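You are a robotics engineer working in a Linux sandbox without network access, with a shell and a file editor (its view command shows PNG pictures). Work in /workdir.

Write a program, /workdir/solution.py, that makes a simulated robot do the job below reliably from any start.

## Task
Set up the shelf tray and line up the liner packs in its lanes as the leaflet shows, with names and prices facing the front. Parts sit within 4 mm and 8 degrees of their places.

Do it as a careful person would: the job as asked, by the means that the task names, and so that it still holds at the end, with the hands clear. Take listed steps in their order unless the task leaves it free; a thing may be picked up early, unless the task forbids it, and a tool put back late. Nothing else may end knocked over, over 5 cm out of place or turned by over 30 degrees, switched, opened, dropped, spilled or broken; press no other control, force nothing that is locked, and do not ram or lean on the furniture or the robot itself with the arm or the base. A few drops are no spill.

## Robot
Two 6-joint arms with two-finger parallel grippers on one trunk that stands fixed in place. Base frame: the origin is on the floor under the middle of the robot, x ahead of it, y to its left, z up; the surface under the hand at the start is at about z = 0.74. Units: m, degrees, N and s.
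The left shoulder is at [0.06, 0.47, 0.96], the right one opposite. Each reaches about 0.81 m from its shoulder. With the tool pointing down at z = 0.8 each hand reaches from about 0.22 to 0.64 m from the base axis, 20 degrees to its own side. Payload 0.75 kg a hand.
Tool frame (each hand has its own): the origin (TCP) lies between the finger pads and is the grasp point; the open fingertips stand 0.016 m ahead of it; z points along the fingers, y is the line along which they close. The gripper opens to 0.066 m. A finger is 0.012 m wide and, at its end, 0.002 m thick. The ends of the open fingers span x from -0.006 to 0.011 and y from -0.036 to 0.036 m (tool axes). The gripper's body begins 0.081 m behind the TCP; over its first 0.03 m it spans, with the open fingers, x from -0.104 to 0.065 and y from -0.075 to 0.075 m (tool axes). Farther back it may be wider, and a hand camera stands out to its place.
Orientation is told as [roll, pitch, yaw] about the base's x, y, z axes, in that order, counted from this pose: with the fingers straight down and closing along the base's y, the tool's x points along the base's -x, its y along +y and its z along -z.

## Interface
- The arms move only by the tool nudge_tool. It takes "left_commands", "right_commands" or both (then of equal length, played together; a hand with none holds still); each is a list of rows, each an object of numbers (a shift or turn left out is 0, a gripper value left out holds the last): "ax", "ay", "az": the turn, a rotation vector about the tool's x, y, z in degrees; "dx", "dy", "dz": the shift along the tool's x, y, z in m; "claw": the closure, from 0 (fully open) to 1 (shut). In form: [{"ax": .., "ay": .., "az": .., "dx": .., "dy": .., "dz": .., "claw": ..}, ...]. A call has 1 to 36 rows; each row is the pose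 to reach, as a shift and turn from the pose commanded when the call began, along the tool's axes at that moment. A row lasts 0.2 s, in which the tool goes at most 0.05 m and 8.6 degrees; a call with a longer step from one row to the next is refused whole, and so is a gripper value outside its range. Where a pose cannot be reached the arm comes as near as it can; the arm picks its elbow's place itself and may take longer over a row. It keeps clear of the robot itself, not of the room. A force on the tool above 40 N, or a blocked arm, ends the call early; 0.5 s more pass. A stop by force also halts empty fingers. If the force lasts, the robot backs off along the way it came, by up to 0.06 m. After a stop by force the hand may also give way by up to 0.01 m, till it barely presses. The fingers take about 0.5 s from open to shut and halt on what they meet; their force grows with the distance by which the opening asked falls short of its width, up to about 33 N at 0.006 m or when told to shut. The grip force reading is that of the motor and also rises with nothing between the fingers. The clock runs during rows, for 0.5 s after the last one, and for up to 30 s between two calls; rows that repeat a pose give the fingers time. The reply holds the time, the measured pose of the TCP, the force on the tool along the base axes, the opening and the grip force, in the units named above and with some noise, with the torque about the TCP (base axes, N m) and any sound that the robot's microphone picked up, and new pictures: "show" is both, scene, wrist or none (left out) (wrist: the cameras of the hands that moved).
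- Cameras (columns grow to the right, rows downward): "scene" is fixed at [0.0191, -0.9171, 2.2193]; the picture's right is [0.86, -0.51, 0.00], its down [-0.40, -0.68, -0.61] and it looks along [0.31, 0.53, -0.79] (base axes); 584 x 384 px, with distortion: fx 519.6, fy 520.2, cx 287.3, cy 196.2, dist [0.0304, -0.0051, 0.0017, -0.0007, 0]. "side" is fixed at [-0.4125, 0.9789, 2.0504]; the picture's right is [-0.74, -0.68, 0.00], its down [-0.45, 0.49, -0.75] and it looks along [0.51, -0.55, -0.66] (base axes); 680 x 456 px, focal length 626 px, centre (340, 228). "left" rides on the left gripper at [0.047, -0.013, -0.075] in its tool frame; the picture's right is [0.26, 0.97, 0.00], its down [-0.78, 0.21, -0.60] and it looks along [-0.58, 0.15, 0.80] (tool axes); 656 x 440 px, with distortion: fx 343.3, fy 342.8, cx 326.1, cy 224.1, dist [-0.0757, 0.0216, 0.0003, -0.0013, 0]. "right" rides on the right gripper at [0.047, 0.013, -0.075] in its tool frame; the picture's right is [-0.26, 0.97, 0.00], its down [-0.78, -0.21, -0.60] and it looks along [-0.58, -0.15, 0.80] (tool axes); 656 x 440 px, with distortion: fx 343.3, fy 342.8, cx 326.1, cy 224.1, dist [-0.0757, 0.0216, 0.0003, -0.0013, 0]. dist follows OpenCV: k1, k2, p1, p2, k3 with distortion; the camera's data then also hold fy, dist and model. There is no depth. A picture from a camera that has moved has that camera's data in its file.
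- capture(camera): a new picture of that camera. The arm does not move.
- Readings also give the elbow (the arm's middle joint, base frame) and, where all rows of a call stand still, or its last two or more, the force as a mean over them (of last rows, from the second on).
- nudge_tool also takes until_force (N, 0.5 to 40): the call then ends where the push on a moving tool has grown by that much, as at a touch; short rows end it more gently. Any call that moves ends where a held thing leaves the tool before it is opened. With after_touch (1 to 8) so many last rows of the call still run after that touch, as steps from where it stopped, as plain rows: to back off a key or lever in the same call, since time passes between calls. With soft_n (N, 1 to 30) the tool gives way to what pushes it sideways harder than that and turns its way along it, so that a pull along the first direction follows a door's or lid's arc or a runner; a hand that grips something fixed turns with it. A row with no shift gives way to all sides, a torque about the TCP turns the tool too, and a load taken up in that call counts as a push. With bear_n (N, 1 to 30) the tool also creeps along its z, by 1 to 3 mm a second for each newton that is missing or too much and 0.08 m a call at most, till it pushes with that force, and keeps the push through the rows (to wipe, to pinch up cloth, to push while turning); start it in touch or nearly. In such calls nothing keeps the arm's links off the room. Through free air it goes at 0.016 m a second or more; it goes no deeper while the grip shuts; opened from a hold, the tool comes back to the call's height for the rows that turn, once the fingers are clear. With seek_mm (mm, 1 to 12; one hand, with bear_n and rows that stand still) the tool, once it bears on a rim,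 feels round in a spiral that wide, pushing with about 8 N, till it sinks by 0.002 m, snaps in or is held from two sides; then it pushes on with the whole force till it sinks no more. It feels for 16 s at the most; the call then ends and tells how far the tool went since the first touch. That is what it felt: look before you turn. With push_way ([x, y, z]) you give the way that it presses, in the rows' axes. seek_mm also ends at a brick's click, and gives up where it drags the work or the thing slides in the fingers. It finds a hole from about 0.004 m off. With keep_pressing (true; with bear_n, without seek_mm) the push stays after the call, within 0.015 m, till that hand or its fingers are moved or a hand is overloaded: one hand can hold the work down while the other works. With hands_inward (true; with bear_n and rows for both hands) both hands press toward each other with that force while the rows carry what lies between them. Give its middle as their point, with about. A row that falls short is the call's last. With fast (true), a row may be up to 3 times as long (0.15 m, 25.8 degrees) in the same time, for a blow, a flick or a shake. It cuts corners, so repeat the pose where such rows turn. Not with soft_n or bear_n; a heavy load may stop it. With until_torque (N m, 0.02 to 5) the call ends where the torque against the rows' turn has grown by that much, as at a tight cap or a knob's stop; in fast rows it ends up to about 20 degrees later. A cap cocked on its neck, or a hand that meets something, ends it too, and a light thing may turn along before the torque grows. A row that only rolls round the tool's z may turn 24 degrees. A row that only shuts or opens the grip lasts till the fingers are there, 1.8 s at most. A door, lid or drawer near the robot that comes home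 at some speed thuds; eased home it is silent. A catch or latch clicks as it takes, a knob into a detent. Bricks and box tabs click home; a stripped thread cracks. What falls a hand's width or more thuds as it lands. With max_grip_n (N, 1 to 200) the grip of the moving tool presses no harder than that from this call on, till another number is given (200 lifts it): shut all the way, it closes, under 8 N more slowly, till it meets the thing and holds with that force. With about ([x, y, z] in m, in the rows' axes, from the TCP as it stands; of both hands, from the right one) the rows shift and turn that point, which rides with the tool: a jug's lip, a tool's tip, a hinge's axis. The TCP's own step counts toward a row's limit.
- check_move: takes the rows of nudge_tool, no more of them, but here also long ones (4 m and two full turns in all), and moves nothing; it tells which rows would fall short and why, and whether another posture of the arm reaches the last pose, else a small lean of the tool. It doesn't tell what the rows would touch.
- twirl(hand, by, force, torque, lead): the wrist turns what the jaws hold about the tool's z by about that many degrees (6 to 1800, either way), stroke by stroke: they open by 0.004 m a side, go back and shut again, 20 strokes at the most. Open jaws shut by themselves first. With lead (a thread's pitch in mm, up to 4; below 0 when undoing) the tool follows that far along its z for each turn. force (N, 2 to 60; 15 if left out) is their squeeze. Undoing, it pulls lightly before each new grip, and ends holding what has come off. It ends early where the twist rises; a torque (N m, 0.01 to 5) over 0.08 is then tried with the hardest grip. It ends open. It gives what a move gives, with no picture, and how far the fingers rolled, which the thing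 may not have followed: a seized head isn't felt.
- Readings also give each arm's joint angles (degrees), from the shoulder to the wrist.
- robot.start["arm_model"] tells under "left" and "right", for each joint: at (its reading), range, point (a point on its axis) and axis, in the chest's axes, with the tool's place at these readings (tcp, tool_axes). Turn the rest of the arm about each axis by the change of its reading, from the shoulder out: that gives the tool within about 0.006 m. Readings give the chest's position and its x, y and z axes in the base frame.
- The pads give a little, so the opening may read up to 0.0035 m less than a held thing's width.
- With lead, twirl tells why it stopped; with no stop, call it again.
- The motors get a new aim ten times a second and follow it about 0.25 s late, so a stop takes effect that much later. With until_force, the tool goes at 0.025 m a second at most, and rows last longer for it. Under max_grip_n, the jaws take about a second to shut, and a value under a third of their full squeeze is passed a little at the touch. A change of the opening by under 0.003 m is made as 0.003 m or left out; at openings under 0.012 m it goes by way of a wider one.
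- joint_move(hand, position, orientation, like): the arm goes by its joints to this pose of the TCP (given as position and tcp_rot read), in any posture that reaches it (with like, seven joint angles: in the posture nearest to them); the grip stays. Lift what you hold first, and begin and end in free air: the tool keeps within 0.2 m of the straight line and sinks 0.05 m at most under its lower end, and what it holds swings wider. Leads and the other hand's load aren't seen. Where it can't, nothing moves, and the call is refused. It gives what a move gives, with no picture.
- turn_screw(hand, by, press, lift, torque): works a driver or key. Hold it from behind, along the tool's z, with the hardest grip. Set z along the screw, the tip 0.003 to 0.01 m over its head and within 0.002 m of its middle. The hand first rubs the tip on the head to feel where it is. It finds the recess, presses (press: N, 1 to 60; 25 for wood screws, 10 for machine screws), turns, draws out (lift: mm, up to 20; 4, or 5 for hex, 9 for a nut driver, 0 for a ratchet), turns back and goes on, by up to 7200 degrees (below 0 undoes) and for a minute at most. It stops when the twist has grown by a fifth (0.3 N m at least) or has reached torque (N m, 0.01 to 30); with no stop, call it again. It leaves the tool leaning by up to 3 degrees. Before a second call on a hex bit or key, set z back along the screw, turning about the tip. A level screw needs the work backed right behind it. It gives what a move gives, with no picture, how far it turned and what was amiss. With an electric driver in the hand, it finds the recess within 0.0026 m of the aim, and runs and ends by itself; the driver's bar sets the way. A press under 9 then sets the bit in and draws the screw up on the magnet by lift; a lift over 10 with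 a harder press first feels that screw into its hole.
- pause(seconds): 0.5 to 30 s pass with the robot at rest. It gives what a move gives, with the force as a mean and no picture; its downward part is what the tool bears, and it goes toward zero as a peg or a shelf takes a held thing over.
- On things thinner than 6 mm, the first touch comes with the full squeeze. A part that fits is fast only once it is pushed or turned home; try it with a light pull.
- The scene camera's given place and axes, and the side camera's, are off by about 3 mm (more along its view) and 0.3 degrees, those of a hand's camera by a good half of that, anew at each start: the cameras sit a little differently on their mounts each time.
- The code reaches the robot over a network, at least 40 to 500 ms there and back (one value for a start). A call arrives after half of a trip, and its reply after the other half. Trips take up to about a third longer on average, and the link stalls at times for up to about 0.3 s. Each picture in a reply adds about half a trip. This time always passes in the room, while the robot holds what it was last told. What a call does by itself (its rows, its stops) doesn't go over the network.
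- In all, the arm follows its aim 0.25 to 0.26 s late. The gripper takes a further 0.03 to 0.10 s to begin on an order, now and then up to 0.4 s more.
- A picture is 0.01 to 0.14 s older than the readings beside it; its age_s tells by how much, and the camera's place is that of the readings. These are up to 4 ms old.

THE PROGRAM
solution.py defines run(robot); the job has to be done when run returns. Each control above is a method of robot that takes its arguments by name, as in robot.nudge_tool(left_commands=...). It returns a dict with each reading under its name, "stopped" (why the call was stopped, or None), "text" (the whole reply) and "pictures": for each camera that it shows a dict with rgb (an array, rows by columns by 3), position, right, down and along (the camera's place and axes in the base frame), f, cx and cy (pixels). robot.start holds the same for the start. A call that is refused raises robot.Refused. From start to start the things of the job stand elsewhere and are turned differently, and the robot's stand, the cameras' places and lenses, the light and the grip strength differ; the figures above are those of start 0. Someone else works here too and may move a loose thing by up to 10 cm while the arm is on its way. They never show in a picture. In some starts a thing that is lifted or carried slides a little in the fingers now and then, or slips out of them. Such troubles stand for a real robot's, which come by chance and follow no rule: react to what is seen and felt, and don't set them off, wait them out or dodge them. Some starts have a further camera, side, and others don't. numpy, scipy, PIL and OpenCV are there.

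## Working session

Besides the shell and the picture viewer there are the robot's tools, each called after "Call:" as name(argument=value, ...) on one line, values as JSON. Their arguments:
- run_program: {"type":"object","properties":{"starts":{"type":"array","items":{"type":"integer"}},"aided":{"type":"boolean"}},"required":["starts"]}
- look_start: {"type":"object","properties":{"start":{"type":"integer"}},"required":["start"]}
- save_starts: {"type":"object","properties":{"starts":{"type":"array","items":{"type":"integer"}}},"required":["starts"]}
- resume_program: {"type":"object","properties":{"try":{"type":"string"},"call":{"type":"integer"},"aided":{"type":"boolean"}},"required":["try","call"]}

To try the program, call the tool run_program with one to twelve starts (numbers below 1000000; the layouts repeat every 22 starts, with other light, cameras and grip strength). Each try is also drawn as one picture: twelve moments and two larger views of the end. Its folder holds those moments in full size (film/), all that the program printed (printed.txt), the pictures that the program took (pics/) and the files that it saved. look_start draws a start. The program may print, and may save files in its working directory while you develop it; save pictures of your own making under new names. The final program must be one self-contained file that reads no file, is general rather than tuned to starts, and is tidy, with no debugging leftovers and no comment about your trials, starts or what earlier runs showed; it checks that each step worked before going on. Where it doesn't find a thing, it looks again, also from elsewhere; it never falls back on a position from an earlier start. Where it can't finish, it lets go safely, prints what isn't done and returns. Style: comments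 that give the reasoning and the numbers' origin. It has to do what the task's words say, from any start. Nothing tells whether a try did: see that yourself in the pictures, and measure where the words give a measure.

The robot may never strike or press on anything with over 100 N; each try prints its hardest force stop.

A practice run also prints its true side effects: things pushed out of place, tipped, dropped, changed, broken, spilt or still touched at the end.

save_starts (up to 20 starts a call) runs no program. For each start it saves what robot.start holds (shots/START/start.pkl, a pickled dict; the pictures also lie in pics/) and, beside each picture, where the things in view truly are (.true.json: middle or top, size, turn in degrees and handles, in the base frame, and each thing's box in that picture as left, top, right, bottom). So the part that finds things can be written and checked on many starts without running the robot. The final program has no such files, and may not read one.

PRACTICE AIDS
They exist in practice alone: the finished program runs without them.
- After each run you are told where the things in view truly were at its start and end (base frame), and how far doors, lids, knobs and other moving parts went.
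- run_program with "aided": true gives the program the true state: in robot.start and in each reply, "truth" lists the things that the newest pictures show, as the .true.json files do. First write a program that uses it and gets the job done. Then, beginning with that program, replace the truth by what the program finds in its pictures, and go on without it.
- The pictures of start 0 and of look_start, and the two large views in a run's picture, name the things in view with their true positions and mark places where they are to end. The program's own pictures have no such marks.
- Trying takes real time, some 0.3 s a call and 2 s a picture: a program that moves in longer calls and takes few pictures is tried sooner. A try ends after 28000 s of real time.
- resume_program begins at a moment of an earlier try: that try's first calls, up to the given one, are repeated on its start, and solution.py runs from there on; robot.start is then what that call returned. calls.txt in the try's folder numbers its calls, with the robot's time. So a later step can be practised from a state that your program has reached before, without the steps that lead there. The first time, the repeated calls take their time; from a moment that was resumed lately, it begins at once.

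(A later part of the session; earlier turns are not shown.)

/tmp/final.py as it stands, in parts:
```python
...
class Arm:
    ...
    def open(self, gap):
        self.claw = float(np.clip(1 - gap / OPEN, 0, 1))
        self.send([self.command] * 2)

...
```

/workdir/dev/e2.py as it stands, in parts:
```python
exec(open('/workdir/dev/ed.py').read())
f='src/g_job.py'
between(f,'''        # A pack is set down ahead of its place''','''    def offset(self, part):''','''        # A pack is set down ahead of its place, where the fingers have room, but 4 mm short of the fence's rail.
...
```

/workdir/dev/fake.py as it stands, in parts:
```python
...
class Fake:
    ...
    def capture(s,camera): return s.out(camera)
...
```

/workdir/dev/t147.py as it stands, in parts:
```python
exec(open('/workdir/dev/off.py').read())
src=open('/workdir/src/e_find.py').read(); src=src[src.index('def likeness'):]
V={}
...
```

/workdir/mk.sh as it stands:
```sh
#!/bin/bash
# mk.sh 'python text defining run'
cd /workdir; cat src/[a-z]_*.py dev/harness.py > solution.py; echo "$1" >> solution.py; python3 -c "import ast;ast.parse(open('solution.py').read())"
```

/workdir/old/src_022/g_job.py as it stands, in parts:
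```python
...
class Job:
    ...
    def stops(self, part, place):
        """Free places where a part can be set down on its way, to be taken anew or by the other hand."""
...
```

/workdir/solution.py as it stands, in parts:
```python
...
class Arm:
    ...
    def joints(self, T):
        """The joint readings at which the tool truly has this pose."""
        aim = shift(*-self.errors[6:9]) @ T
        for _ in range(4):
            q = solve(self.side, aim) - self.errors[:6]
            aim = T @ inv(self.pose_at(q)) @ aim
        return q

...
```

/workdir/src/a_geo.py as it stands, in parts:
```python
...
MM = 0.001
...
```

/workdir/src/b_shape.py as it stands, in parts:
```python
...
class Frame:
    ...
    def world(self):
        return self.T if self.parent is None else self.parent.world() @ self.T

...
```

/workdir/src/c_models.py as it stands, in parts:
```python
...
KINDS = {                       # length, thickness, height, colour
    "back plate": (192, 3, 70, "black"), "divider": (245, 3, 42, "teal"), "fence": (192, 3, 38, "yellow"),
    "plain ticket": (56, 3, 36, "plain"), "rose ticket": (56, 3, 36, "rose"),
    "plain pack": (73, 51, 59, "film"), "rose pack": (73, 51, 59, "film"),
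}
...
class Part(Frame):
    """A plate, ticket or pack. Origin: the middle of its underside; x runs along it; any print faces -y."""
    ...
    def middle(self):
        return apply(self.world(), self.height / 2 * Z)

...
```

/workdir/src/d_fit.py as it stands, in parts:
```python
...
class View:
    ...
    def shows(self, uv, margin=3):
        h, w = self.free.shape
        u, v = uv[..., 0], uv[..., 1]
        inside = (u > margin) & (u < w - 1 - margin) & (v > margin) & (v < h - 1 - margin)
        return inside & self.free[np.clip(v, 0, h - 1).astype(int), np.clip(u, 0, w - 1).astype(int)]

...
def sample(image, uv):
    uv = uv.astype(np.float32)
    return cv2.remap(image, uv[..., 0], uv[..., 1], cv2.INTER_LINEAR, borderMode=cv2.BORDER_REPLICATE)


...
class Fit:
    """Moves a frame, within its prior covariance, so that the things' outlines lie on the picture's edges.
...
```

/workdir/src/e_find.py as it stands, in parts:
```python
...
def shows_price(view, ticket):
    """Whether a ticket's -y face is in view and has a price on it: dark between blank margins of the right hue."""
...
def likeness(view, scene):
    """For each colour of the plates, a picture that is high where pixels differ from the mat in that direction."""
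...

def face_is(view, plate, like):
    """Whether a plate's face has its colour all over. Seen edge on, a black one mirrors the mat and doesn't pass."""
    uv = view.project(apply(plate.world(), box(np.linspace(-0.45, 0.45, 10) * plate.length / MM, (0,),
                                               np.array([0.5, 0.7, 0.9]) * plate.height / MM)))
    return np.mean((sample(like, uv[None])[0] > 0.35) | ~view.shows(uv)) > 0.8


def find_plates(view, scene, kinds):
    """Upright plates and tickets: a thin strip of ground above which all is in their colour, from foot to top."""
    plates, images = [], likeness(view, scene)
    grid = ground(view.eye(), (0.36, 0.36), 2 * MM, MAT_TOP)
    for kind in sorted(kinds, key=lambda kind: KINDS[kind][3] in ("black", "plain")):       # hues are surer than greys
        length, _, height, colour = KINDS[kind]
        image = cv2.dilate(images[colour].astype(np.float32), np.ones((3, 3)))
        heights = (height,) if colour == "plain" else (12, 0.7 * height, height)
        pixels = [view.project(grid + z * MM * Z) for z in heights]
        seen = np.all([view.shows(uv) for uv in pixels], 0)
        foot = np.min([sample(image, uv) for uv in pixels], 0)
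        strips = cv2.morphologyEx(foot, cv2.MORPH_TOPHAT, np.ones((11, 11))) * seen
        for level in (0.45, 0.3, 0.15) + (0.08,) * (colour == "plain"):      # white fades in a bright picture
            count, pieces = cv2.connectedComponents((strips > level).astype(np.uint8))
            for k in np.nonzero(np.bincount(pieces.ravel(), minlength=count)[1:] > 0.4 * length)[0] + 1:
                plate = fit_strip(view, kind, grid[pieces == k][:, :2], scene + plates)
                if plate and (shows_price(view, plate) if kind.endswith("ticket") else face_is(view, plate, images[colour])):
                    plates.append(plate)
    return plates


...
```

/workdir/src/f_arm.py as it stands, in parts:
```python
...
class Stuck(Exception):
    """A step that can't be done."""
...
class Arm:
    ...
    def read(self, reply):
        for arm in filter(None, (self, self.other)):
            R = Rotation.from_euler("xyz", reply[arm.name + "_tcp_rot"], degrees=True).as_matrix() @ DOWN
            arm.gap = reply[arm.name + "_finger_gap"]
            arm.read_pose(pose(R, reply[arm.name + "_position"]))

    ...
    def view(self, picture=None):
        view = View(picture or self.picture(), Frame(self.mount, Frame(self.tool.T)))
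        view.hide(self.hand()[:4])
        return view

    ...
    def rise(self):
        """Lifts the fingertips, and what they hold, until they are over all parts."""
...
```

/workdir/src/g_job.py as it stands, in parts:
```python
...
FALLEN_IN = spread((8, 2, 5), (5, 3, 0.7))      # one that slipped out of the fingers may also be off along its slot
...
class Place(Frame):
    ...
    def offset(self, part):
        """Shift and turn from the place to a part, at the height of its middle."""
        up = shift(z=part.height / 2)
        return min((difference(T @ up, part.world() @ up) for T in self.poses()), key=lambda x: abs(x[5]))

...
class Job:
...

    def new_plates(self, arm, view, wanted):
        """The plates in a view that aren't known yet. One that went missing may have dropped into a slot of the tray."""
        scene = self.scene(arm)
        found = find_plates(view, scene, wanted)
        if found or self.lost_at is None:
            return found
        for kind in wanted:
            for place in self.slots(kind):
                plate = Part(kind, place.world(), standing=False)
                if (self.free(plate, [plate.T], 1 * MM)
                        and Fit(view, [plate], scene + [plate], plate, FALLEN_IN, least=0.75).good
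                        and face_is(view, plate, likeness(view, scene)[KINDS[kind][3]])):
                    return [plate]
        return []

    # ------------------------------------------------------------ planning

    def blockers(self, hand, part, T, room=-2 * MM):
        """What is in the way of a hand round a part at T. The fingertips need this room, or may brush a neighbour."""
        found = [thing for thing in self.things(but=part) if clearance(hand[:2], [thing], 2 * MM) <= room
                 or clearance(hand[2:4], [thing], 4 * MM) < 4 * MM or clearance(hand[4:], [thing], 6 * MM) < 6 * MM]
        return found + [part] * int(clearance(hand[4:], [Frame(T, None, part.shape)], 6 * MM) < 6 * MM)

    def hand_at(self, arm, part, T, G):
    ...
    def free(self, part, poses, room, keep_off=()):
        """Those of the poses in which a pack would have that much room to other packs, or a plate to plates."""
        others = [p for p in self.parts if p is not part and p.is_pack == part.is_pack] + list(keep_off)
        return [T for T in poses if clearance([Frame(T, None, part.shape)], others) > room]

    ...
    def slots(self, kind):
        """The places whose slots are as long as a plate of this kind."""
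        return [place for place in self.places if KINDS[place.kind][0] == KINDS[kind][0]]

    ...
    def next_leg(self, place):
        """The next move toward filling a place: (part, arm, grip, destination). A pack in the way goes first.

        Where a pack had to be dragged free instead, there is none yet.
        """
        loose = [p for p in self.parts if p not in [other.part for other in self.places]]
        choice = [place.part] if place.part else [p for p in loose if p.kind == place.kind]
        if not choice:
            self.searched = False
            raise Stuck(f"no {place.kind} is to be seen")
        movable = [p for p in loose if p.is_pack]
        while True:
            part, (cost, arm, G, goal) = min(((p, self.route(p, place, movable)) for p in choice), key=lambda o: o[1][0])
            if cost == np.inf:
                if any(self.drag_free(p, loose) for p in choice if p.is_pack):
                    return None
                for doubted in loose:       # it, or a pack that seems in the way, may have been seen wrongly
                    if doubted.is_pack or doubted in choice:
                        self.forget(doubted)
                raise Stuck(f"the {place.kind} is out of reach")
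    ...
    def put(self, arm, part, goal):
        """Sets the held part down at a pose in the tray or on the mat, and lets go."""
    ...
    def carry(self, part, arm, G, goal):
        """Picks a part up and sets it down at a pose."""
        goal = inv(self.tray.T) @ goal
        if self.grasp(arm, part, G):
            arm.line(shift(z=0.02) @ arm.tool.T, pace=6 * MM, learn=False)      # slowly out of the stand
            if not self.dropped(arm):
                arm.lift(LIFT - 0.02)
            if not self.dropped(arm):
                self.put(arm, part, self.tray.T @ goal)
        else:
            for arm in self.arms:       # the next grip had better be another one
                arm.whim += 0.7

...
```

```bash
cd /workdir && python3 - <<'EOF'
p='src/g_job.py'; s=open(p).read()
a=s.index('    def new_plates('); b=s.index('    # ------------------------------------------------------------ planning')
s=s[:a]+'''    def new_plates(self, arm, view, wanted):
        """The plates in a view that aren't known yet. One that went missing may have dropped into a slot below."""
        scene = self.scene(arm)
        found = find_plates(view, scene, wanted)
        if found or self.lost_at is None:
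            return found
        for plate in (Part(kind, place.world(), standing=False) for kind in wanted for place in self.slots(kind)):
            # The hand goes on for about 5 cm before it stops. An empty slot's rails have much of a plate's outline,
            # so the face has to show as well.
            if (np.linalg.norm(plate.middle() - self.lost_at) < 0.07 and self.free(plate, [plate.T], 1 * MM)
                    and Fit(view, [plate], scene + [plate], plate, FALLEN_IN, least=0.75).good
                    and has_its_face(view, plate, likeness(view, scene))):
                return [plate]
        return []

'''+s[b:]
s=s.replace('''            raise Stuck(f"no {place.kind} is to be seen")
''','''            raise Stuck(f"no {place.kind} is to be seen")
        choice = [p for p in choice if np.linalg.norm(place.offset(p)[:2]) < 0.02] or choice       # it has dropped in there
''')
s=s.replace('''                self.put(arm, part, self.tray.T @ goal)
        else:
''','''                self.put(arm, part, self.tray.T @ goal)
            arm.rise()      # if the part has slipped out low down, the fingers have no room to open there
        else:
''')
open(p,'w').write(s)
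p='src/e_find.py'; s=open(p).read()
s=s.replace('''def face_is(view, plate, like):
    """Whether a plate's face has its colour all over. Seen edge on, a black one mirrors the mat and doesn't pass."""
    uv =''','''def has_its_face(view, plate, images):
    """Whether a ticket shows its price, or a plate its colour all over. Edge on, a black one mirrors the mat."""
    if plate.kind.endswith("ticket"):
        return shows_price(view, plate)
    uv =''')
s=s.replace('''    return np.mean((sample(like, uv[None])[0] > 0.35) | ~view.shows(uv)) > 0.8''','''    return np.mean((sample(images[KINDS[plate.kind][3]], uv[None])[0] > 0.35) | ~view.shows(uv)) > 0.8''')
s=s.replace('''                if plate and (shows_price(view, plate) if kind.endswith("ticket") else face_is(view, plate, images[colour])):
''','''                if plate and has_its_face(view, plate, images):
''')
open(p,'w').write(s)
EOF
diff -r old/src_062 src; awk 'length>125' src/*.py
./mk.sh '
_line=Arm.line; DROPPED=set()
def line(s,T,pace=15*MM,learn=True):
    p=s.held
    if p is not None and not p.is_pack and not learn and DEV.get("job"):
        job=DEV["job"]; inside=job.base_under(p.world()) is job.tray
        if pace==6*MM and inside and (p.kind,"up") not in DROPPED:
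            DROPPED.add((p.kind,"up")); _line(s,shift(z=-0.010)@T,pace,learn); say("!! test drop on the way up",p.kind); s.open_to(0.012); return True
        if pace==4*MM and (p.kind,"down") not in DROPPED and any(pl.part is p and np.linalg.norm(pl.offset(p)[:2])<.02 for pl in job.places):
            DROPPED.add((p.kind,"down")); _line(s,shift(z=0.015)@T,pace,learn); say("!! test drop on the way down",p.kind); s.open_to(0.009); return True
    return _line(s,T,pace,learn)
Arm.line=line
spy(Job,"prepare",lambda r,s: DEV.update(job=s))
def run(robot): dev_run(robot,main,file=1,bad=1,quiet=0)
'
```

```text
diff -r old/src_062/e_find.py src/e_find.py
159,160c159,162
< def face_is(view, plate, like):
<     """Whether a plate's face has its colour all over. Seen edge on, a black one mirrors the mat and doesn't pass."""
---
> def has_its_face(view, plate, images):
>     """Whether a ticket shows its price, or a plate its colour all over. Edge on, a black one mirrors the mat."""
>     if plate.kind.endswith("ticket"):
>         return shows_price(view, plate)
163c165
<     return np.mean((sample(like, uv[None])[0] > 0.35) | ~view.shows(uv)) > 0.8
---
>     return np.mean((sample(images[KINDS[plate.kind][3]], uv[None])[0] > 0.35) | ~view.shows(uv)) > 0.8
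182c184
<                 if plate and (shows_price(view, plate) if kind.endswith("ticket") else face_is(view, plate, images[colour])):
---
>                 if plate and has_its_face(view, plate, images):
diff -r old/src_062/g_job.py src/g_job.py
10a11
> FALLEN_IN = spread((8, 2, 5), (5, 3, 0.7))      # one that slipped out of the fingers may also be off along its slot
424,425c425
<                 found = (self.new_packs(arm, view, spot, wanted, least) if packs
<                          else find_plates(view, self.scene(arm), wanted))
---
>                 found = self.new_packs(arm, view, spot, wanted, least) if packs else self.new_plates(arm, view, wanted)
450a451,465
>     def new_plates(self, arm, view, wanted):
>         """The plates in a view that aren't known yet. One that went missing may have dropped into a slot below."""
>         scene = self.scene(arm)
>         found = find_plates(view, scene, wanted)
>         if found or self.lost_at is None:
>             return found
>         for plate in (Part(kind, place.world(), standing=False) for kind in wanted for place in self.slots(kind)):
>             # The hand goes on for about 5 cm before it stops. An empty slot's rails have much of a plate's outline,
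>             # so the face has to show as well.
>             if (np.linalg.norm(plate.middle() - self.lost_at) < 0.07 and self.free(plate, [plate.T], 1 * MM)
>                     and Fit(view, [plate], scene + [plate], plate, FALLEN_IN, least=0.75).good
>                     and has_its_face(view, plate, likeness(view, scene))):
>                 return [plate]
>         return []
> 
486a502,505
>     def slots(self, kind):
>         """The places whose slots are as long as a plate of this kind."""
>         return [place for place in self.places if KINDS[place.kind][0] == KINDS[kind][0]]
> 
495,496c514
<             slots = [T for p in self.places if p is not place and KINDS[p.kind][0] == KINDS[part.kind][0] for T in p.poses()]
<             stops = self.free(part, slots, 1 * MM)
---
>             stops = self.free(part, [T for p in self.slots(part.kind) if p is not place for T in p.poses()], 1 * MM)
544a563
>         choice = [p for p in choice if np.linalg.norm(place.offset(p)[:2]) < 0.02] or choice       # it has dropped in there
870a890
>             arm.rise()      # if the part has slipped out low down, the fingers have no room to open there
```

Call:
run_program(starts=[189,197,186,187], aided=true)

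```text
start 189: the program ran to its end; ended at 2086 s after 910 calls; force stops 0; side effects: none; picture: runs/068_start189/film.png
truly, at the start (base frame, m): lane divider middle [0.588, -0.11, 0.769], turned -90.0 degrees; lane divider middle [0.588, -0.16, 0.769], turned -90.0 degrees; lane divider middle [0.588, -0.21, 0.769], turned -90.0 degrees; tall back plate middle [0.588, -0.264, 0.783], turned 0.0 degrees; low front fence middle [0.588, -0.32, 0.767], turned 0.0 degrees; plain liner pack middle [0.658, 0.425, 0.778], turned -86.0 degrees; plain liner pack middle [0.643, 0.215, 0.778], turned 58.0 degrees; plain liner pack middle [0.553, 0.32, 0.778], turned -90.0 degrees; plain liner pack middle [0.448, 0.32, 0.778], turned -93.0 degrees; price ticket middle [0.418, -0.26, 0.766], turned -90.0 degrees; rose liner pack middle [0.658, 0.32, 0.778], turned -96.0 degrees; rose liner pack middle [0.549, 0.443, 0.778], turned 172.0 degrees; rose liner pack middle [0.553, 0.215, 0.778], turned -91.0 degrees; rose liner pack middle [0.448, 0.215, 0.778], turned -96.0 degrees; price ticket middle [0.418, -0.15, 0.766], turned -90.0 degrees; security tag middle [0.248, -0.64, 0.75], turned -110.0 degrees
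truly, at the end (base frame, m): lane divider middle [0.558, 0.048, 0.775], turned -90.0 degrees; lane divider middle [0.557, 0.136, 0.775], turned -90.0 degrees; lane divider middle [0.556, -0.041, 0.775], turned -90.0 degrees; tall back plate middle [0.687, 0.048, 0.789], turned 90.0 degrees; low front fence middle [0.43, 0.049, 0.773], turned 90.0 degrees; plain liner pack middle [0.528, 0.092, 0.784], turned -90.0 degrees; plain liner pack middle [0.469, 0.093, 0.784], turned -90.0 degrees; plain liner pack middle [0.587, 0.091, 0.784], turned -90.0 degrees; plain liner pack middle [0.646, 0.092, 0.784], turned -90.0 degrees; price ticket middle [0.414, 0.092, 0.772], turned -90.0 degrees; rose liner pack middle [0.468, 0.004, 0.784], turned -90.0 degrees; rose liner pack middle [0.528, 0.003, 0.784], turned -90.0 degrees; rose liner pack middle [0.645, 0.004, 0.784], turned -90.0 degrees; rose liner pack middle [0.587, 0.002, 0.784], turned -90.0 degrees; price ticket middle [0.413, 0.004, 0.772], turned -90.0 degrees; security tag middle [0.248, -0.64, 0.75], turned -110.0 degrees
[124] !! test drop on the way up back plate
[125] FORGET back plate[302,45,763,90] held
[150] !! test drop on the way down back plate
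[199] !! test drop on the way up divider
[200] FORGET divider[434,-43,763,0] held
[222] !! test drop on the way down divider
[375] FORGET plain pack[655,421,748,-86] 
[738] !! test drop on the way down fence
[799] !! test drop on the way up plain ticket
[800] FORGET plain ticket[409,-2,762,-91] held
[823] !! test drop on the way down plain ticket
[863] !! test drop on the way down rose ticket
All parts are in their places.
calls 910 time 2085.6 cpu 95

start 197: the program ran to its end; ended at 560 s after 215 calls; force stops 0; side effects: none; picture: runs/068_start197/film.png
truly, at the start (base frame, m): lane divider middle [0.588, -0.11, 0.769], turned -90.0 degrees; lane divider middle [0.588, -0.16, 0.769], turned -90.0 degrees; lane divider middle [0.588, -0.21, 0.769], turned -90.0 degrees; tall back plate middle [0.588, -0.264, 0.783], turned 0.0 degrees; low front fence middle [0.588, -0.32, 0.767], turned 0.0 degrees; plain liner pack middle [0.658, 0.425, 0.778], turned -86.0 degrees; plain liner pack middle [0.658, 0.215, 0.778], turned -86.0 degrees; plain liner pack middle [0.553, 0.32, 0.778], turned -90.0 degrees; plain liner pack middle [0.448, 0.32, 0.778], turned -93.0 degrees; price ticket middle [0.418, -0.26, 0.766], turned -90.0 degrees; rose liner pack middle [0.658, 0.32, 0.778], turned -96.0 degrees; rose liner pack middle [0.553, 0.425, 0.778], turned -92.0 degrees; rose liner pack middle [0.553, 0.215, 0.778], turned -91.0 degrees; rose liner pack middle [0.448, 0.215, 0.778], turned -96.0 degrees; price ticket middle [0.418, -0.15, 0.766], turned -90.0 degrees; security tag middle [0.248, -0.64, 0.75], turned -110.0 degrees
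truly, at the end (base frame, m): lane divider middle [0.588, -0.11, 0.769], turned -90.0 degrees; lane divider middle [0.588, -0.16, 0.769], turned -90.0 degrees; lane divider middle [0.588, -0.21, 0.769], turned -90.0 degrees; tall back plate middle [0.588, -0.263, 0.783], turned 0.0 degrees; low front fence middle [0.588, -0.32, 0.767], turned 0.0 degrees; plain liner pack middle [0.658, 0.425, 0.778], turned -86.0 degrees; plain liner pack middle [0.658, 0.215, 0.778], turned -86.0 degrees; plain liner pack middle [0.553, 0.32, 0.778], turned -90.0 degrees; plain liner pack middle [0.448, 0.32, 0.778], turned -93.0 degrees; price ticket middle [0.418, -0.26, 0.766], turned -90.0 degrees; rose liner pack middle [0.658, 0.32, 0.778], turned -96.0 degrees; rose liner pack middle [0.553, 0.425, 0.778], turned -92.0 degrees; rose liner pack middle [0.553, 0.215, 0.778], turned -91.0 degrees; rose liner pack middle [0.448, 0.215, 0.778], turned -96.0 degrees; price ticket middle [0.418, -0.15, 0.766], turned -90.0 degrees; security tag middle [0.248, -0.64, 0.75], turned -110.0 degrees
[112] FREE HANDS after Stuck("the tray doesn't come nearer")
[161] FREE HANDS after Stuck("the tray doesn't come nearer")
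[213] FREE HANDS after Stuck("the tray doesn't come nearer")
Not finished: the tray doesn't come nearer.
Not in place: back plate, divider, divider, divider, plain pack, plain pack, plain pack, plain pack, rose pack, rose pack, rose pack, rose pack, fence, plain ticket, rose ticket.
calls 215 time 560.3 cpu 30

start 186: the program ran to its end; ended at 2359 s after 999 calls; force stops 0; side effects: none; picture: runs/068_start186/film.png
truly, at the start (base frame, m): lane divider middle [0.588, -0.11, 0.769], turned -90.0 degrees; lane divider middle [0.588, -0.16, 0.769], turned -90.0 degrees; lane divider middle [0.588, -0.21, 0.769], turned -90.0 degrees; tall back plate middle [0.588, -0.264, 0.783], turned 0.0 degrees; low front fence middle [0.588, -0.32, 0.767], turned 0.0 degrees; plain liner pack middle [0.658, 0.425, 0.778], turned -86.0 degrees; plain liner pack middle [0.658, 0.215, 0.778], turned -86.0 degrees; plain liner pack middle [0.562, 0.307, 0.778], turned -103.0 degrees; plain liner pack middle [0.432, 0.328, 0.778], turned -132.0 degrees; price ticket middle [0.418, -0.26, 0.766], turned -90.0 degrees; rose liner pack middle [0.658, 0.32, 0.778], turned -96.0 degrees; rose liner pack middle [0.553, 0.425, 0.778], turned -92.0 degrees; rose liner pack middle [0.553, 0.215, 0.778], turned -91.0 degrees; rose liner pack middle [0.466, 0.226, 0.778], turned 121.0 degrees; price ticket middle [0.418, -0.15, 0.766], turned -90.0 degrees; shelf tray middle [0.55, 0.05, 0.757], turned -90.0 degrees
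truly, at the end (base frame, m): lane divider middle [0.558, 0.049, 0.775], turned -90.0 degrees; lane divider middle [0.558, -0.039, 0.775], turned -90.0 degrees; lane divider middle [0.559, 0.135, 0.775], turned -90.0 degrees; tall back plate middle [0.688, 0.049, 0.789], turned 90.0 degrees; low front fence middle [0.431, 0.049, 0.773], turned 90.0 degrees; plain liner pack middle [0.528, 0.091, 0.784], turned -90.0 degrees; plain liner pack middle [0.47, 0.091, 0.784], turned -90.0 degrees; plain liner pack middle [0.589, 0.091, 0.784], turned -90.0 degrees; plain liner pack middle [0.646, 0.092, 0.784], turned -90.0 degrees; price ticket middle [0.415, 0.094, 0.772], turned -90.0 degrees; rose liner pack middle [0.528, 0.005, 0.784], turned -90.0 degrees; rose liner pack middle [0.647, 0.005, 0.784], turned -90.0 degrees; rose liner pack middle [0.47, 0.004, 0.784], turned -90.0 degrees; rose liner pack middle [0.586, 0.003, 0.784], turned -90.0 degrees; price ticket middle [0.415, 0.004, 0.772], turned -90.0 degrees; security tag middle [0.248, -0.64, 0.75], turned -110.0 degrees
[128] !! test drop on the way up back plate
[129] FORGET back plate[301,46,763,91] held
[150] !! test drop on the way down back plate
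[151] FORGET back plate[557,47,764,-90] held
[222] !! test drop on the way up divider
[223] FORGET divider[432,-42,762,0] held
[251] !! test drop on the way down divider
[252] FORGET divider[433,135,762,0] held
[525] FORGET rose pack[549,212,748,-91] 
[773] !! test drop on the way down fence
[774] FORGET fence[426,43,768,90] held
[832] !! test drop on the way up plain ticket
[833] FORGET plain ticket[411,-1,764,-90] held
[865] !! test drop on the way down plain ticket
[866] FORGET plain ticket[411,88,766,-89] held
[915] !! test drop on the way down rose ticket
[916] FORGET rose ticket[412,1,764,-90] held
[933] !! test drop on the way up rose ticket
[934] FORGET rose ticket[411,1,765,-90] held
All parts are in their places.
calls 999 time 2359.4 cpu 94

start 187: the program ran to its end; ended at 2056 s after 904 calls; force stops 0; side effects: none; picture: runs/068_start187/film.png
truly, at the start (base frame, m): lane divider middle [0.588, -0.21, 0.769], turned -90.0 degrees; lane divider middle [0.588, -0.26, 0.769], turned -90.0 degrees; lane divider middle [0.588, -0.31, 0.769], turned -90.0 degrees; tall back plate middle [0.588, -0.363, 0.783], turned 0.0 degrees; low front fence middle [0.588, -0.42, 0.767], turned 0.0 degrees; plain liner pack middle [0.672, 0.338, 0.778], turned 36.0 degrees; plain liner pack middle [0.658, 0.115, 0.778], turned -86.0 degrees; plain liner pack middle [0.553, 0.22, 0.778], turned -90.0 degrees; plain liner pack middle [0.448, 0.22, 0.778], turned -93.0 degrees; price ticket middle [0.418, -0.36, 0.766], turned -90.0 degrees; rose liner pack middle [0.658, 0.22, 0.778], turned -96.0 degrees; rose liner pack middle [0.553, 0.325, 0.778], turned -92.0 degrees; rose liner pack middle [0.553, 0.115, 0.778], turned -91.0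 degrees; rose liner pack middle [0.448, 0.115, 0.778], turned -96.0 degrees; price ticket middle [0.418, -0.25, 0.766], turned -90.0 degrees; shelf tray middle [0.551, -0.05, 0.757], turned -90.0 degrees
truly, at the end (base frame, m): lane divider middle [0.56, 0.038, 0.775], turned -90.0 degrees; lane divider middle [0.56, -0.138, 0.775], turned -90.0 degrees; lane divider middle [0.561, -0.05, 0.775], turned -90.0 degrees; tall back plate middle [0.689, -0.051, 0.789], turned 90.0 degrees; low front fence middle [0.432, -0.05, 0.773], turned 90.0 degrees; plain liner pack middle [0.53, -0.007, 0.784], turned -90.0 degrees; plain liner pack middle [0.472, -0.007, 0.784], turned -90.0 degrees; plain liner pack middle [0.59, -0.007, 0.784], turned -90.0 degrees; plain liner pack middle [0.649, -0.009, 0.784], turned -90.0 degrees; price ticket middle [0.415, -0.005, 0.772], turned -90.0 degrees; rose liner pack middle [0.531, -0.096, 0.784], turned -90.0 degrees; rose liner pack middle [0.473, -0.094, 0.784], turned -90.0 degrees; rose liner pack middle [0.648, -0.094, 0.784], turned -90.0 degrees; rose liner pack middle [0.588, -0.093, 0.784], turned -90.0 degrees; price ticket middle [0.415, -0.094, 0.772], turned -90.0 degrees; security tag middle [0.248, -0.74, 0.75], turned -110.0 degrees
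[107] !! test drop on the way down back plate
[134] !! test drop on the way down divider
[479] FORGET rose pack[458,104,748,-97] 
[779] !! test drop on the way down fence
[814] !! test drop on the way down plain ticket
[859] !! test drop on the way down rose ticket
All parts are in their places.
calls 904 time 2056.4 cpu 90
```

```bash
cd /workdir && cut -c1-200 runs/068_start197/say.txt | grep -v "fit plain\|fit rose" | head -80; sed -n 66,100p runs/068_start197/calls.txt | tr '\n' ';'
```

```text
[3] tray at [552.   59.7] -0.40521391505341925
[21] calibrated left [-0.6  0.8 -0.1  0.7 -1.7  1.1] [-4.6 15.6  4.6] mount [-0.6 -2.9  0.6  0.   0.   0.1]
[39] calibrated right [-0.2 -0.5  0.4 -0.9 -1.1  2.9] [-7.6 13.9 -0.4] mount [ 2.   0.9 -0.8  0.1  0.1 -0.1]
[65] survey -> 15 missing []
[79] tray off goal by [121.4   0.4  -0.3   0.1  -0.1   0. ]
[94] tray off goal by [121.4   0.4  -0.5   0.1  -0.1   0.1]
[112] tray off goal by [121.5   0.2  -0.5   0.1  -0.1   0. ]
[112] FREE HANDS after Stuck("the tray doesn't come nearer")
[128] tray off goal by [122.3  -0.1  -0.6   0.1  -0.1   0. ]
[146] tray off goal by [122.6   0.2  -0.4   0.1  -0.1   0. ]
[161] tray off goal by [122.6  -0.1  -0.2   0.1  -0.    0. ]
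[161] FREE HANDS after Stuck("the tray doesn't come nearer")
[178] tray off goal by [122.1   0.1  -0.4   0.1  -0.1   0.1]
[195] tray off goal by [122.2   0.2  -0.3   0.2  -0.1   0.1]
[213] tray off goal by [122.3  -0.6  -0.5  -0.   -0.1   0.1]
[213] FREE HANDS after Stuck("the tray doesn't come nearer")
[213] FREE HANDS after None
66 207.5 s nudge_tool;67 208.9 s nudge_tool;68 213.6 s nudge_tool;69 221.5 s nudge_tool;70 221.7 s capture;71 224.7 s nudge_tool;72 226.9 s nudge_tool;73 228.7 s nudge_tool;74 230.5 s nudge_tool;75 232.3 s nudge_tool;76 234.1 s nudge_tool;77 235.2 s nudge_tool;78 238.0 s nudge_tool;79 238.3 s capture;80 246.5 s nudge_tool;81 247.7 s nudge_tool;82 249.7 s nudge_tool;83 257.6 s nudge_tool;84 257.9 s capture;85 260.8 s nudge_tool;86 262.8 s nudge_tool;87 265.0 s nudge_tool;88 266.9 s nudge_tool;89 268.9 s nudge_tool;90 271.1 s nudge_tool;91 272.8 s nudge_tool;92 274.0 s nudge_tool;93 276.9 s nudge_tool;94 277.1 s capture;95 285.3 s nudge_tool;96 286.5 s nudge_tool;97 288.4 s nudge_tool;98 296.5 s nudge_tool;99 296.7 s capture;100 299.6 s nudge_tool;
```

View /workdir/runs/068_start197/film.png

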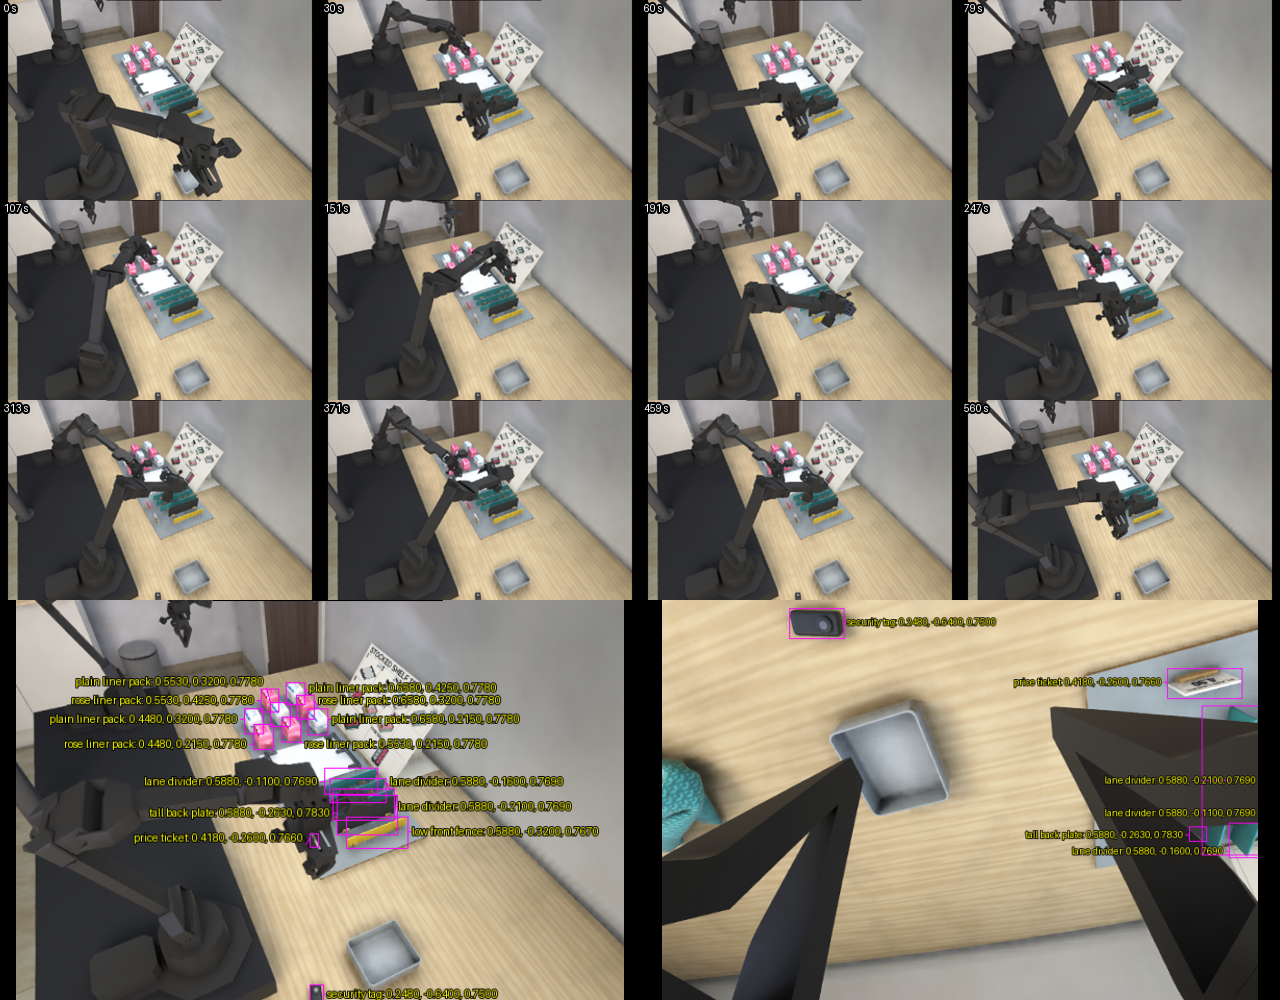

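```bash
cd /workdir && cat > /tmp/rp.py <<'EOF'
import os,sys
src=open('/workdir/runs/068_start197/solution.py').read()
os.makedirs('/tmp/rpd',exist_ok=True); os.chdir('/tmp/rpd')
g={'__name__':'x'}; exec(compile(src,'s','exec'),g)
import numpy as np
def after(r,s,T,*a,**k):
    g['say']('        q',np.round(s.q,2).tolist(),'want',np.round(s.joints(T)-s.q,2).tolist(),'cmd-q',np.round(s.command-s.q,2).tolist(),'bias',np.round(s.bias,2).tolist()[0][1],np.round(s.bias,2).tolist()[1][1], 'play',[round(x[1],2) for x in g['play'](s.side,s.q)])
g['spy'](g['Arm'],'line',after)
g['dev_run'](None,g['main'],'068_start197',131,quiet=66,lines=1)
EOF
python3 /tmp/rp.py 2>&1 | cut -c1-230 | head -90
```

```text
[71]       line l z 29 miss [ 0.5 -0.8  0.3] [-0.1 -0.1 -0.1] F [4.2, -4.2, -1.5]
[71]         q [-50.36, 50.37, 64.83, 14.32, 56.82, -59.26] want [0.02, -0.06, 0.16, -0.03, 0.06, -0.04] cmd-q [0.0, -1.69, -0.15, 0.05, -0.01, -0.05] bias 0.04 -0.06 play [np.float64(1.6), np.float64(1.31)]
[72]       line l z 9 miss [ 1.6 -1.6  7. ] [-0.4 -0.5 -0.2] F [2.0, -3.7, 3.1]
[72]         q [-50.37, 51.68, 65.12, 14.83, 54.82, -59.88] want [0.01, 0.7, -0.04, -0.12, -0.01, -0.12] cmd-q [-0.01, -0.94, -0.34, -0.05, -0.07, -0.13] bias 0.01 -0.04 play [np.float64(1.6), np.float64(1.31)]
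[73]       line l z 9 miss [ 1.7 -1.6  7. ] [-0.4 -0.4 -0.3] F [-8.9, 9.9, 3.0]
[73]         q [-50.32, 51.71, 65.03, 14.69, 54.89, -59.65] want [-0.03, 0.67, 0.04, 0.01, -0.08, -0.35] cmd-q [-0.06, -0.95, -0.22, 0.2, -0.13, -0.25] bias -0.01 -0.01 play [np.float64(1.6), np.float64(1.31)]
[74]       line l z 9 miss [ 1.8 -1.7  6.9] [-0.4 -0.5  0. ] F [-1.6, 0.5, 2.5]
[74]         q [-50.37, 51.75, 64.97, 14.85, 54.94, -60.07] want [0.01, 0.63, 0.11, -0.14, -0.13, 0.07] cmd-q [0.03, -0.96, -0.24, -0.09, -0.11, 0.05] bias -0.04 0.02 play [np.float64(1.6), np.float64(1.31)]
[75]       line l z 9 miss [ 1.8 -1.7  6.9] [-0.3 -0.7 -0.1] F [-3.2, 4.0, 1.5]
[75]         q [-50.44, 51.73, 65.06, 15.13, 54.86, -60.22] want [0.09, 0.65, 0.02, -0.42, -0.05, 0.22] cmd-q [0.06, -0.91, -0.28, -0.21, 0.02, 0.13] bias -0.07 0.05 play [np.float64(1.6), np.float64(1.31)]
[76]       line l z 9 miss [ 2.1 -2.1  7.1] [-0.5 -0.7 -0.1] F [-2.5, 4.5, 2.1]
[76]         q [-50.39, 51.69, 65.11, 15.0, 54.66, -60.1] want [0.04, 0.69, -0.03, -0.3, 0.15, 0.1] cmd-q [0.02, -0.84, -0.35, -0.23, 0.14, 0.09] bias -0.1 0.08 play [np.float64(1.6), np.float64(1.31)]
[78]       line l z 101 miss [-0.6  0.4 -3.1] [-0.  -0.  -0.1] F [13.4, -16.4, 0.0]
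[78]         q [-50.39, 44.32, 62.68, 13.4, 64.11, -57.12] want [0.02, -0.03, -0.56, -0.05, 0.62, 0.07] cmd-q [-0.02, -1.52, -0.86, 0.01, 0.54, 0.05] bias -0.1 0.08 play [np.float64(1.58), np.float64(1.3)]
[79] tray off goal by [121.4   0.4  -0.3   0.1  -0.1   0. ]
[85]       line l z 28 miss [-0.3  0.  -2.7] [ 0.   0.2 -0. ] F [7.5, -10.4, -2.6]
[85]         q [-50.34, 50.67, 64.88, 14.19, 56.81, -59.23] want [-0.03, -0.33, 0.13, 0.19, 0.05, -0.11] cmd-q [-0.01, -1.86, -0.19, 0.24, 0.02, -0.12] bias -0.05 0.03 play [np.float64(1.6), np.float64(1.31)]
[86]       line l z 28 miss [0.4 0.2 0.4] [-0.1 -0.2 -0.2] F [8.1, -11.3, -0.7]
[86]         q [-50.33, 50.15, 65.33, 14.45, 56.47, -59.26] want [-0.04, 0.19, -0.32, -0.07, 0.38, -0.08] cmd-q [-0.02, -1.36, -0.63, -0.01, 0.31, 0.01] bias -0.06 0.02 play [np.float64(1.59), np.float64(1.31)]
[87]       line l z 8 miss [ 2.4 -3.3  7.5] [-0.4 -0.7 -0.2] F [-0.7, 0.8, 4.0]
[87]         q [-50.48, 51.96, 64.55, 15.01, 55.03, -60.03] want [0.1, 0.45, 0.54, -0.22, -0.24, -0.02] cmd-q [0.13, -1.09, 0.2, -0.17, -0.26, -0.04] bias -0.09 0.04 play [np.float64(1.6), np.float64(1.31)]
[88]       line l z 8 miss [ 2.5 -3.4  7.4] [-0.5 -0.7 -0.3] F [10.2, -13.7, 5.0]
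[88]         q [-50.44, 51.91, 64.67, 14.94, 54.84, -59.87] want [0.06, 0.5, 0.42, -0.15, -0.05, -0.17] cmd-q [0.05, -1.01, 0.11, -0.11, -0.09, -0.18] bias -0.11 0.07 play [np.float64(1.6), np.float64(1.31)]
[89]       line l z 8 miss [ 2.1 -2.6  7.4] [-0.3 -0.7 -0.3] F [-10.7, 11.5, 2.7]
[89]         q [-50.47, 51.84, 64.81, 15.06, 54.93, -59.89] want [0.09, 0.57, 0.29, -0.27, -0.14, -0.16] cmd-q [0.08, -0.92, 0.01, -0.09, -0.13, -0.18] bias -0.14 0.1 play [np.float64(1.6), np.float64(1.31)]
[90]       line l z 8 miss [ 1.9 -2.5  7.4] [-0.4 -0.6 -0.1] F [4.9, -5.2, 2.8]
[90]         q [-50.46, 51.86, 64.74, 14.98, 55.06, -60.02] want [0.08, 0.55, 0.35, -0.19, -0.28, -0.03] cmd-q [0.08, -0.91, 0.09, -0.16, -0.18, -0.06] bias -0.17 0.13 play [np.float64(1.6), np.float64(1.31)]
[91]       line l z 8 miss [ 2.  -2.6  7.4] [-0.5 -0.7 -0.2] F [4.4, -4.7, 3.8]
[91]         q [-50.44, 51.73, 65.03, 14.99, 54.68, -60.03] want [0.05, 0.68, 0.06, -0.2, 0.1, -0.02] cmd-q [0.06, -0.75, -0.18, -0.18, 0.06, -0.02] bias -0.2 0.16 play [np.float64(1.6), np.float64(1.31)]
[93]       line l z 101 miss [ 0.3 -0.5  1.3] [-0.2  0.1 -0.1] F [1.6, -2.7, 0.1]
[93]         q [-50.34, 44.22, 61.97, 13.06, 64.73, -56.57] want [-0.07, 0.06, 0.16, 0.25, -0.06, -0.22] cmd-q [-0.09, -1.33, -0.07, 0.26, -0.11, -0.26] bias -0.2 0.15 play [np.float64(1.59), np.float64(1.3)]
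[94] tray off goal by [121.4   0.4  -0.5   0.1  -0.1   0.1]
[100]       line l z 28 miss [-1.8  1.4 -5.3] [0.5 0.4 0.1] F [0.0, -1.1, -2.3]
[100]         q [-50.42, 50.85, 65.04, 14.46, 56.98, -59.53] want [0.07, -0.49, -0.06, -0.04, -0.09, 0.2] cmd-q [0.08, -1.91, -0.28, -0.02, -0.14, 0.13] bias -0.15 0.09 play [np.float64(1.59), np.float64(1.31)]
[101]       line l z 28 miss [0.2 1.7 0.6] [0.2 0.2 0.2] F [-8.2, 10.0, -0.7]
[101]         q [-50.23, 50.26, 65.03, 14.37, 57.18, -59.27] want [-0.12, 0.1, -0.05, 0.04, -0.3, -0.06] cmd-q [-0.11, -1.35, -0.21, 0.1, -0.26, -0.11] bias -0.15 0.09 play [np.float64(1.59), np.float64(1.31)]
[102]       line l z 28 miss [-1.3  0.7 -3.8] [0.2 0.5 0. ] F [-1.6, 1.2, -2.7]
[102]         q [-50.33, 50.74, 64.93, 14.13, 56.97, -59.21] want [-0.02, -0.38, 0.05, 0.29, -0.09, -0.12] cmd-q [-0.01, -1.82, -0.12, 0.26, -0.14, -0.11] bias -0.13 0.06 play [np.float64(1.59), np.float64(1.31)]
[103]       line l z 28 miss [ 0.3 -0.   2.4] [-0.2 -0.1 -0.1] F [3.6, -4.6, 0.8]
[103]         q [-50.32, 50.0, 65.22, 14.42, 56.75, -59.28] want [-0.03, 0.36, -0.24, -0.01, 0.13, -0.05] cmd-q [-0.01, -1.11, -0.51, 0.01, 0.16, 0.02] bias -0.15 0.04 play [np.float64(1.59), np.float64(1.31)]
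[104]       line l z 28 miss [-0.6  1.2 -2.1] [ 0.1  0.2 -0.1] F [-0.9, 1.9, -1.4]
[104]         q [-50.3, 50.41, 65.29, 14.36, 56.66, -59.22] want [-0.05, -0.05, -0.31, 0.05, 0.22, -0.11] cmd-q [-0.02, -1.5, -0.53, 0.08, 0.03, -0.11] bias -0.15 0.03 play [np.float64(1.59), np.float64(1.31)]
[105]       line l z 8 miss [ 1.2 -2.3  7.3] [-0.4 -0.5 -0.2] F [2.2, -4.4, 4.2]
[105]         q [-50.46, 51.73, 65.01, 14.99, 54.91, -59.95] want [0.1, 0.69, 0.05, -0.16, -0.1, -0.08] cmd-q [0.1, -0.76, -0.19, -0.15, -0.15, -0.14] bias -0.18 0.06 play [np.float64(1.6), np.float64(1.31)]
[106]       line l z 8 miss [ 1.4 -2.4  7.4] [-0.5 -0.4 -0.4] F [-0.8, -0.4, 4.5]
[106]         q [-50.39, 51.73, 64.98, 14.79, 54.86, -59.67] want [0.03, 0.69, 0.08, 0.03, -0.05, -0.36] cmd-q [0.05, -0.73, -0.21, 0.04, -0.01, -0.34] bias -0.2 0.09 play [np.float64(1.6), np.float64(1.31)]
[107]       line l z 8 miss [ 1.6 -2.6  7.4] [-0.6 -0.5 -0.2] F [1.0, -3.0, 6.2]
[107]         q [-50.41, 51.73, 65.01, 14.87, 54.75, -59.93] want [0.05, 0.69, 0.05, -0.05, 0.06, -0.1] cmd-q [0.03, -0.7, -0.26, -0.08, 0.04, -0.16] bias -0.23 0.12 play [np.float64(1.6), np.float64(1.31)]
[108]       line l z 8 miss [ 1.7 -3.   7.5] [-0.7 -0.5 -0.6] F [1.6, -3.8, 5.5]
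[108]         q [-50.38, 51.68, 65.09, 14.75, 54.54, -59.45] want [0.02, 0.74, -0.03, 0.08, 0.28, -0.58] cmd-q [-0.01, -0.62, -0.32, 0.13, 0.15, -0.54] bias -0.26 0.14 play [np.float64(1.6), np.float64(1.31)]
[109]       line l z 8 miss [ 1.9 -3.   7.5] [-0.8 -0.6 -0.1] F [0.0, 0.7, 5.3]
[109]         q [-50.39, 51.68, 65.12, 14.88, 54.49, -60.03] want [0.03, 0.75, -0.06, -0.05, 0.32, -0.01] cmd-q [0.03, -0.59, -0.27, -0.13, 0.26, -0.07] bias -0.29 0.17 play [np.float64(1.6), np.float64(1.31)]
[111]       line l z 101 miss [-0.6  0.6 -2.4] [-0.   0.2  0.1] F [1.8, -2.0, 0.4]
[111]         q [-50.33, 44.32, 62.47, 13.08, 64.25, -56.98] want [-0.04, -0.07, -0.32, 0.14, 0.28, 0.08] cmd-q [-0.05, -1.36, -0.56, 0.15, 0.22, 0.01] bias -0.28 0.18 play [np.float64(1.58), np.float64(1.3)]
[112] tray off goal by [121.5   0.2  -0.5   0.1  -0.1   0. ]
[112] FREE HANDS after Stuck("the tray doesn't come nearer")
[118]       line l z 28 miss [-1.5  1.3 -6.8] [ 0.5  0.5 -0.2] F [1.3, -1.9, -2.3]
[118]         q [-53.78, 47.87, 74.67, 31.36, 46.93, -75.14] want [-0.02, -0.66, 0.01, 0.24, 0.14, -0.36] cmd-q [-0.02, -1.91, -0.27, 0.35, 0.15, -0.44] bias -0.27 0.13 play [np.float64(1.55), np.float64(1.28)]
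[119]       line l z 28 miss [-0.3  0.4 -2.5] [0.  0.2 0.1] F [-4.6, 6.4, -1.6]
[119]         q [-53.76, 47.47, 74.63, 31.45, 47.0, -75.57] want [-0.04, -0.26, 0.05, 0.14, 0.07, 0.06] cmd-q [-0.01, -1.54, -0.25, 0.27, -0.05, -0.04] bias -0.26 0.15 play [np.float64(1.55), np.float64(1.28)]
[120]       line l z 28 miss [ 0.4 -0.8 -0.5] [-0.3  0.1  0.1] F [0.3, -1.5, 0.4]
[120]         q [-53.72, 47.3, 74.59, 31.35, 46.8, -75.48] want [-0.08, -0.09, 0.09, 0.24, 0.28, -0.03] cmd-q [-0.04, -1.38, -0.25, 0.23, 0.22, -0.19] bias -0.25 0.16 play [np.float64(1.55), np.float64(1.28)]
[121]       line l z 8 miss [ 1.7 -1.5  7.8] [-0.2 -0.5  0. ] F [-11.5, 16.5, 4.9]
[121]         q [-53.87, 48.82, 74.35, 33.02, 45.77, -77.16] want [0.06, 0.67, 0.19, -0.24, -0.48, -0.0] cmd-q [0.07, -0.64, -0.04, -0.11, -0.46, -0.1] bias -0.28 0.18 play [np.float64(1.56), np.float64(1.29)]
[122]       line l z 8 miss [ 2.5 -2.5  7.7] [-0.3 -0.8 -0.6] F [1.8, -4.7, 8.3]
[122]         q [-53.86, 48.81, 74.52, 33.38, 45.13, -77.03] want [0.05, 0.68, 0.01, -0.61, 0.15, -0.13] cmd-q [0.06, -0.6, -0.27, -0.49, 0.15, -0.23] bias -0.31 0.21 play [np.float64(1.56), np.float64(1.29)]
[123]       line l z 8 miss [ 2.6 -2.6  7.7] [-0.2 -0.9 -0.7] F [0.0, -0.3, 7.5]
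[123]         q [-53.86, 48.84, 74.47, 33.37, 45.16, -76.83] want [0.05, 0.65, 0.07, -0.59, 0.12, -0.33] cmd-q [0.01, -0.6, -0.23, -0.51, 0.13, -0.3] bias -0.33 0.24 play [np.float64(1.56), np.float64(1.29)]
[124]       line l z 8 miss [ 3.  -2.9  7.7] [-0.6 -0.9 -0.4] F [-4.3, 6.8, 5.2]
[124]         q [-53.8, 48.82, 74.49, 33.31, 44.96, -77.19] want [-0.01, 0.67, 0.04, -0.54, 0.32, 0.02] cmd-q [-0.05, -0.56, -0.31, -0.48, 0.21, -0.07] bias -0.36 0.27 play [np.float64(1.56), np.float64(1.29)]
[125]       line l z 8 miss [ 3.  -2.9  7.7] [-0.6 -0.9 -0.4] F [3.1, -3.6, 4.8]
[125]         q [-53.8, 48.82, 74.49, 33.31, 44.96, -77.19] want [-0.01, 0.67, 0.04, -0.54, 0.32, 0.02] cmd-q [0.01, -0.53, -0.29, -0.51, 0.34, -0.1] bias -0.39 0.3 play [np.float64(1.56), np.float64(1.29)]
[127]       line l z 101 miss [-0.9  0.3 -0.7] [-0.1  0.3  0.1] F [-5.0, 6.8, -0.9]
[127]         q [-53.76, 40.31, 72.88, 28.17, 53.7, -70.07] want [-0.02, 0.03, -0.12, 0.28, 0.01, 0.01] cmd-q [-0.04, -1.12, -0.41, 0.3, 0.01, -0.08] bias -0.39 0.29 play [np.float64(1.54), np.float64(1.27)]
[128] tray off goal by [122.3  -0.1  -0.6   0.1  -0.1   0. ]
end of log
calls 131 time 366.6 cpu 32
```

```bash
cd /workdir && cat > solution.py <<'EOF'
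def run(robot):
    for cam in ('left','right','scene'):
        r=robot.capture(camera=cam)
    print(r['text'][:300])
EOF
```

```text
(no output)
```

Call:
resume_program(try="068_start197", call=74, aided=true)

```text
start 197: the program ran to its end; ended at 232 s after 3 calls; force stops 0; side effects: ln tray is still touched; picture: runs/069_start197/film.png
truly, at the start (base frame, m): lane divider middle [0.588, -0.11, 0.769], turned -90.0 degrees; lane divider middle [0.588, -0.16, 0.769], turned -90.0 degrees; lane divider middle [0.588, -0.21, 0.769], turned -90.0 degrees; tall back plate middle [0.588, -0.264, 0.783], turned 0.0 degrees; low front fence middle [0.588, -0.32, 0.767], turned 0.0 degrees; plain liner pack middle [0.658, 0.425, 0.778], turned -86.0 degrees; plain liner pack middle [0.658, 0.215, 0.778], turned -86.0 degrees; plain liner pack middle [0.553, 0.32, 0.778], turned -90.0 degrees; plain liner pack middle [0.448, 0.32, 0.778], turned -93.0 degrees; price ticket middle [0.418, -0.26, 0.766], turned -90.0 degrees; rose liner pack middle [0.658, 0.32, 0.778], turned -96.0 degrees; rose liner pack middle [0.553, 0.425, 0.778], turned -92.0 degrees; rose liner pack middle [0.553, 0.215, 0.778], turned -91.0 degrees; rose liner pack middle [0.448, 0.215, 0.778], turned -96.0 degrees; price ticket middle [0.418, -0.15, 0.766], turned -90.0 degrees; security tag middle [0.248, -0.64, 0.75], turned -110.0 degrees
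truly, at the end (base frame, m): lane divider middle [0.588, -0.11, 0.769], turned -90.0 degrees; lane divider middle [0.588, -0.16, 0.769], turned -90.0 degrees; lane divider middle [0.588, -0.21, 0.769], turned -90.0 degrees; tall back plate middle [0.588, -0.264, 0.783], turned 0.0 degrees; low front fence middle [0.588, -0.32, 0.767], turned 0.0 degrees; plain liner pack middle [0.658, 0.425, 0.778], turned -86.0 degrees; plain liner pack middle [0.658, 0.215, 0.778], turned -86.0 degrees; plain liner pack middle [0.553, 0.32, 0.778], turned -90.0 degrees; plain liner pack middle [0.448, 0.32, 0.778], turned -93.0 degrees; price ticket middle [0.418, -0.26, 0.766], turned -90.0 degrees; rose liner pack middle [0.658, 0.32, 0.778], turned -96.0 degrees; rose liner pack middle [0.553, 0.425, 0.778], turned -92.0 degrees; rose liner pack middle [0.553, 0.215, 0.778], turned -91.0 degrees; rose liner pack middle [0.448, 0.215, 0.778], turned -96.0 degrees; price ticket middle [0.418, -0.15, 0.766], turned -90.0 degrees; shelf tray middle [0.551, 0.05, 0.757], turned -90.0 degrees
taken
```

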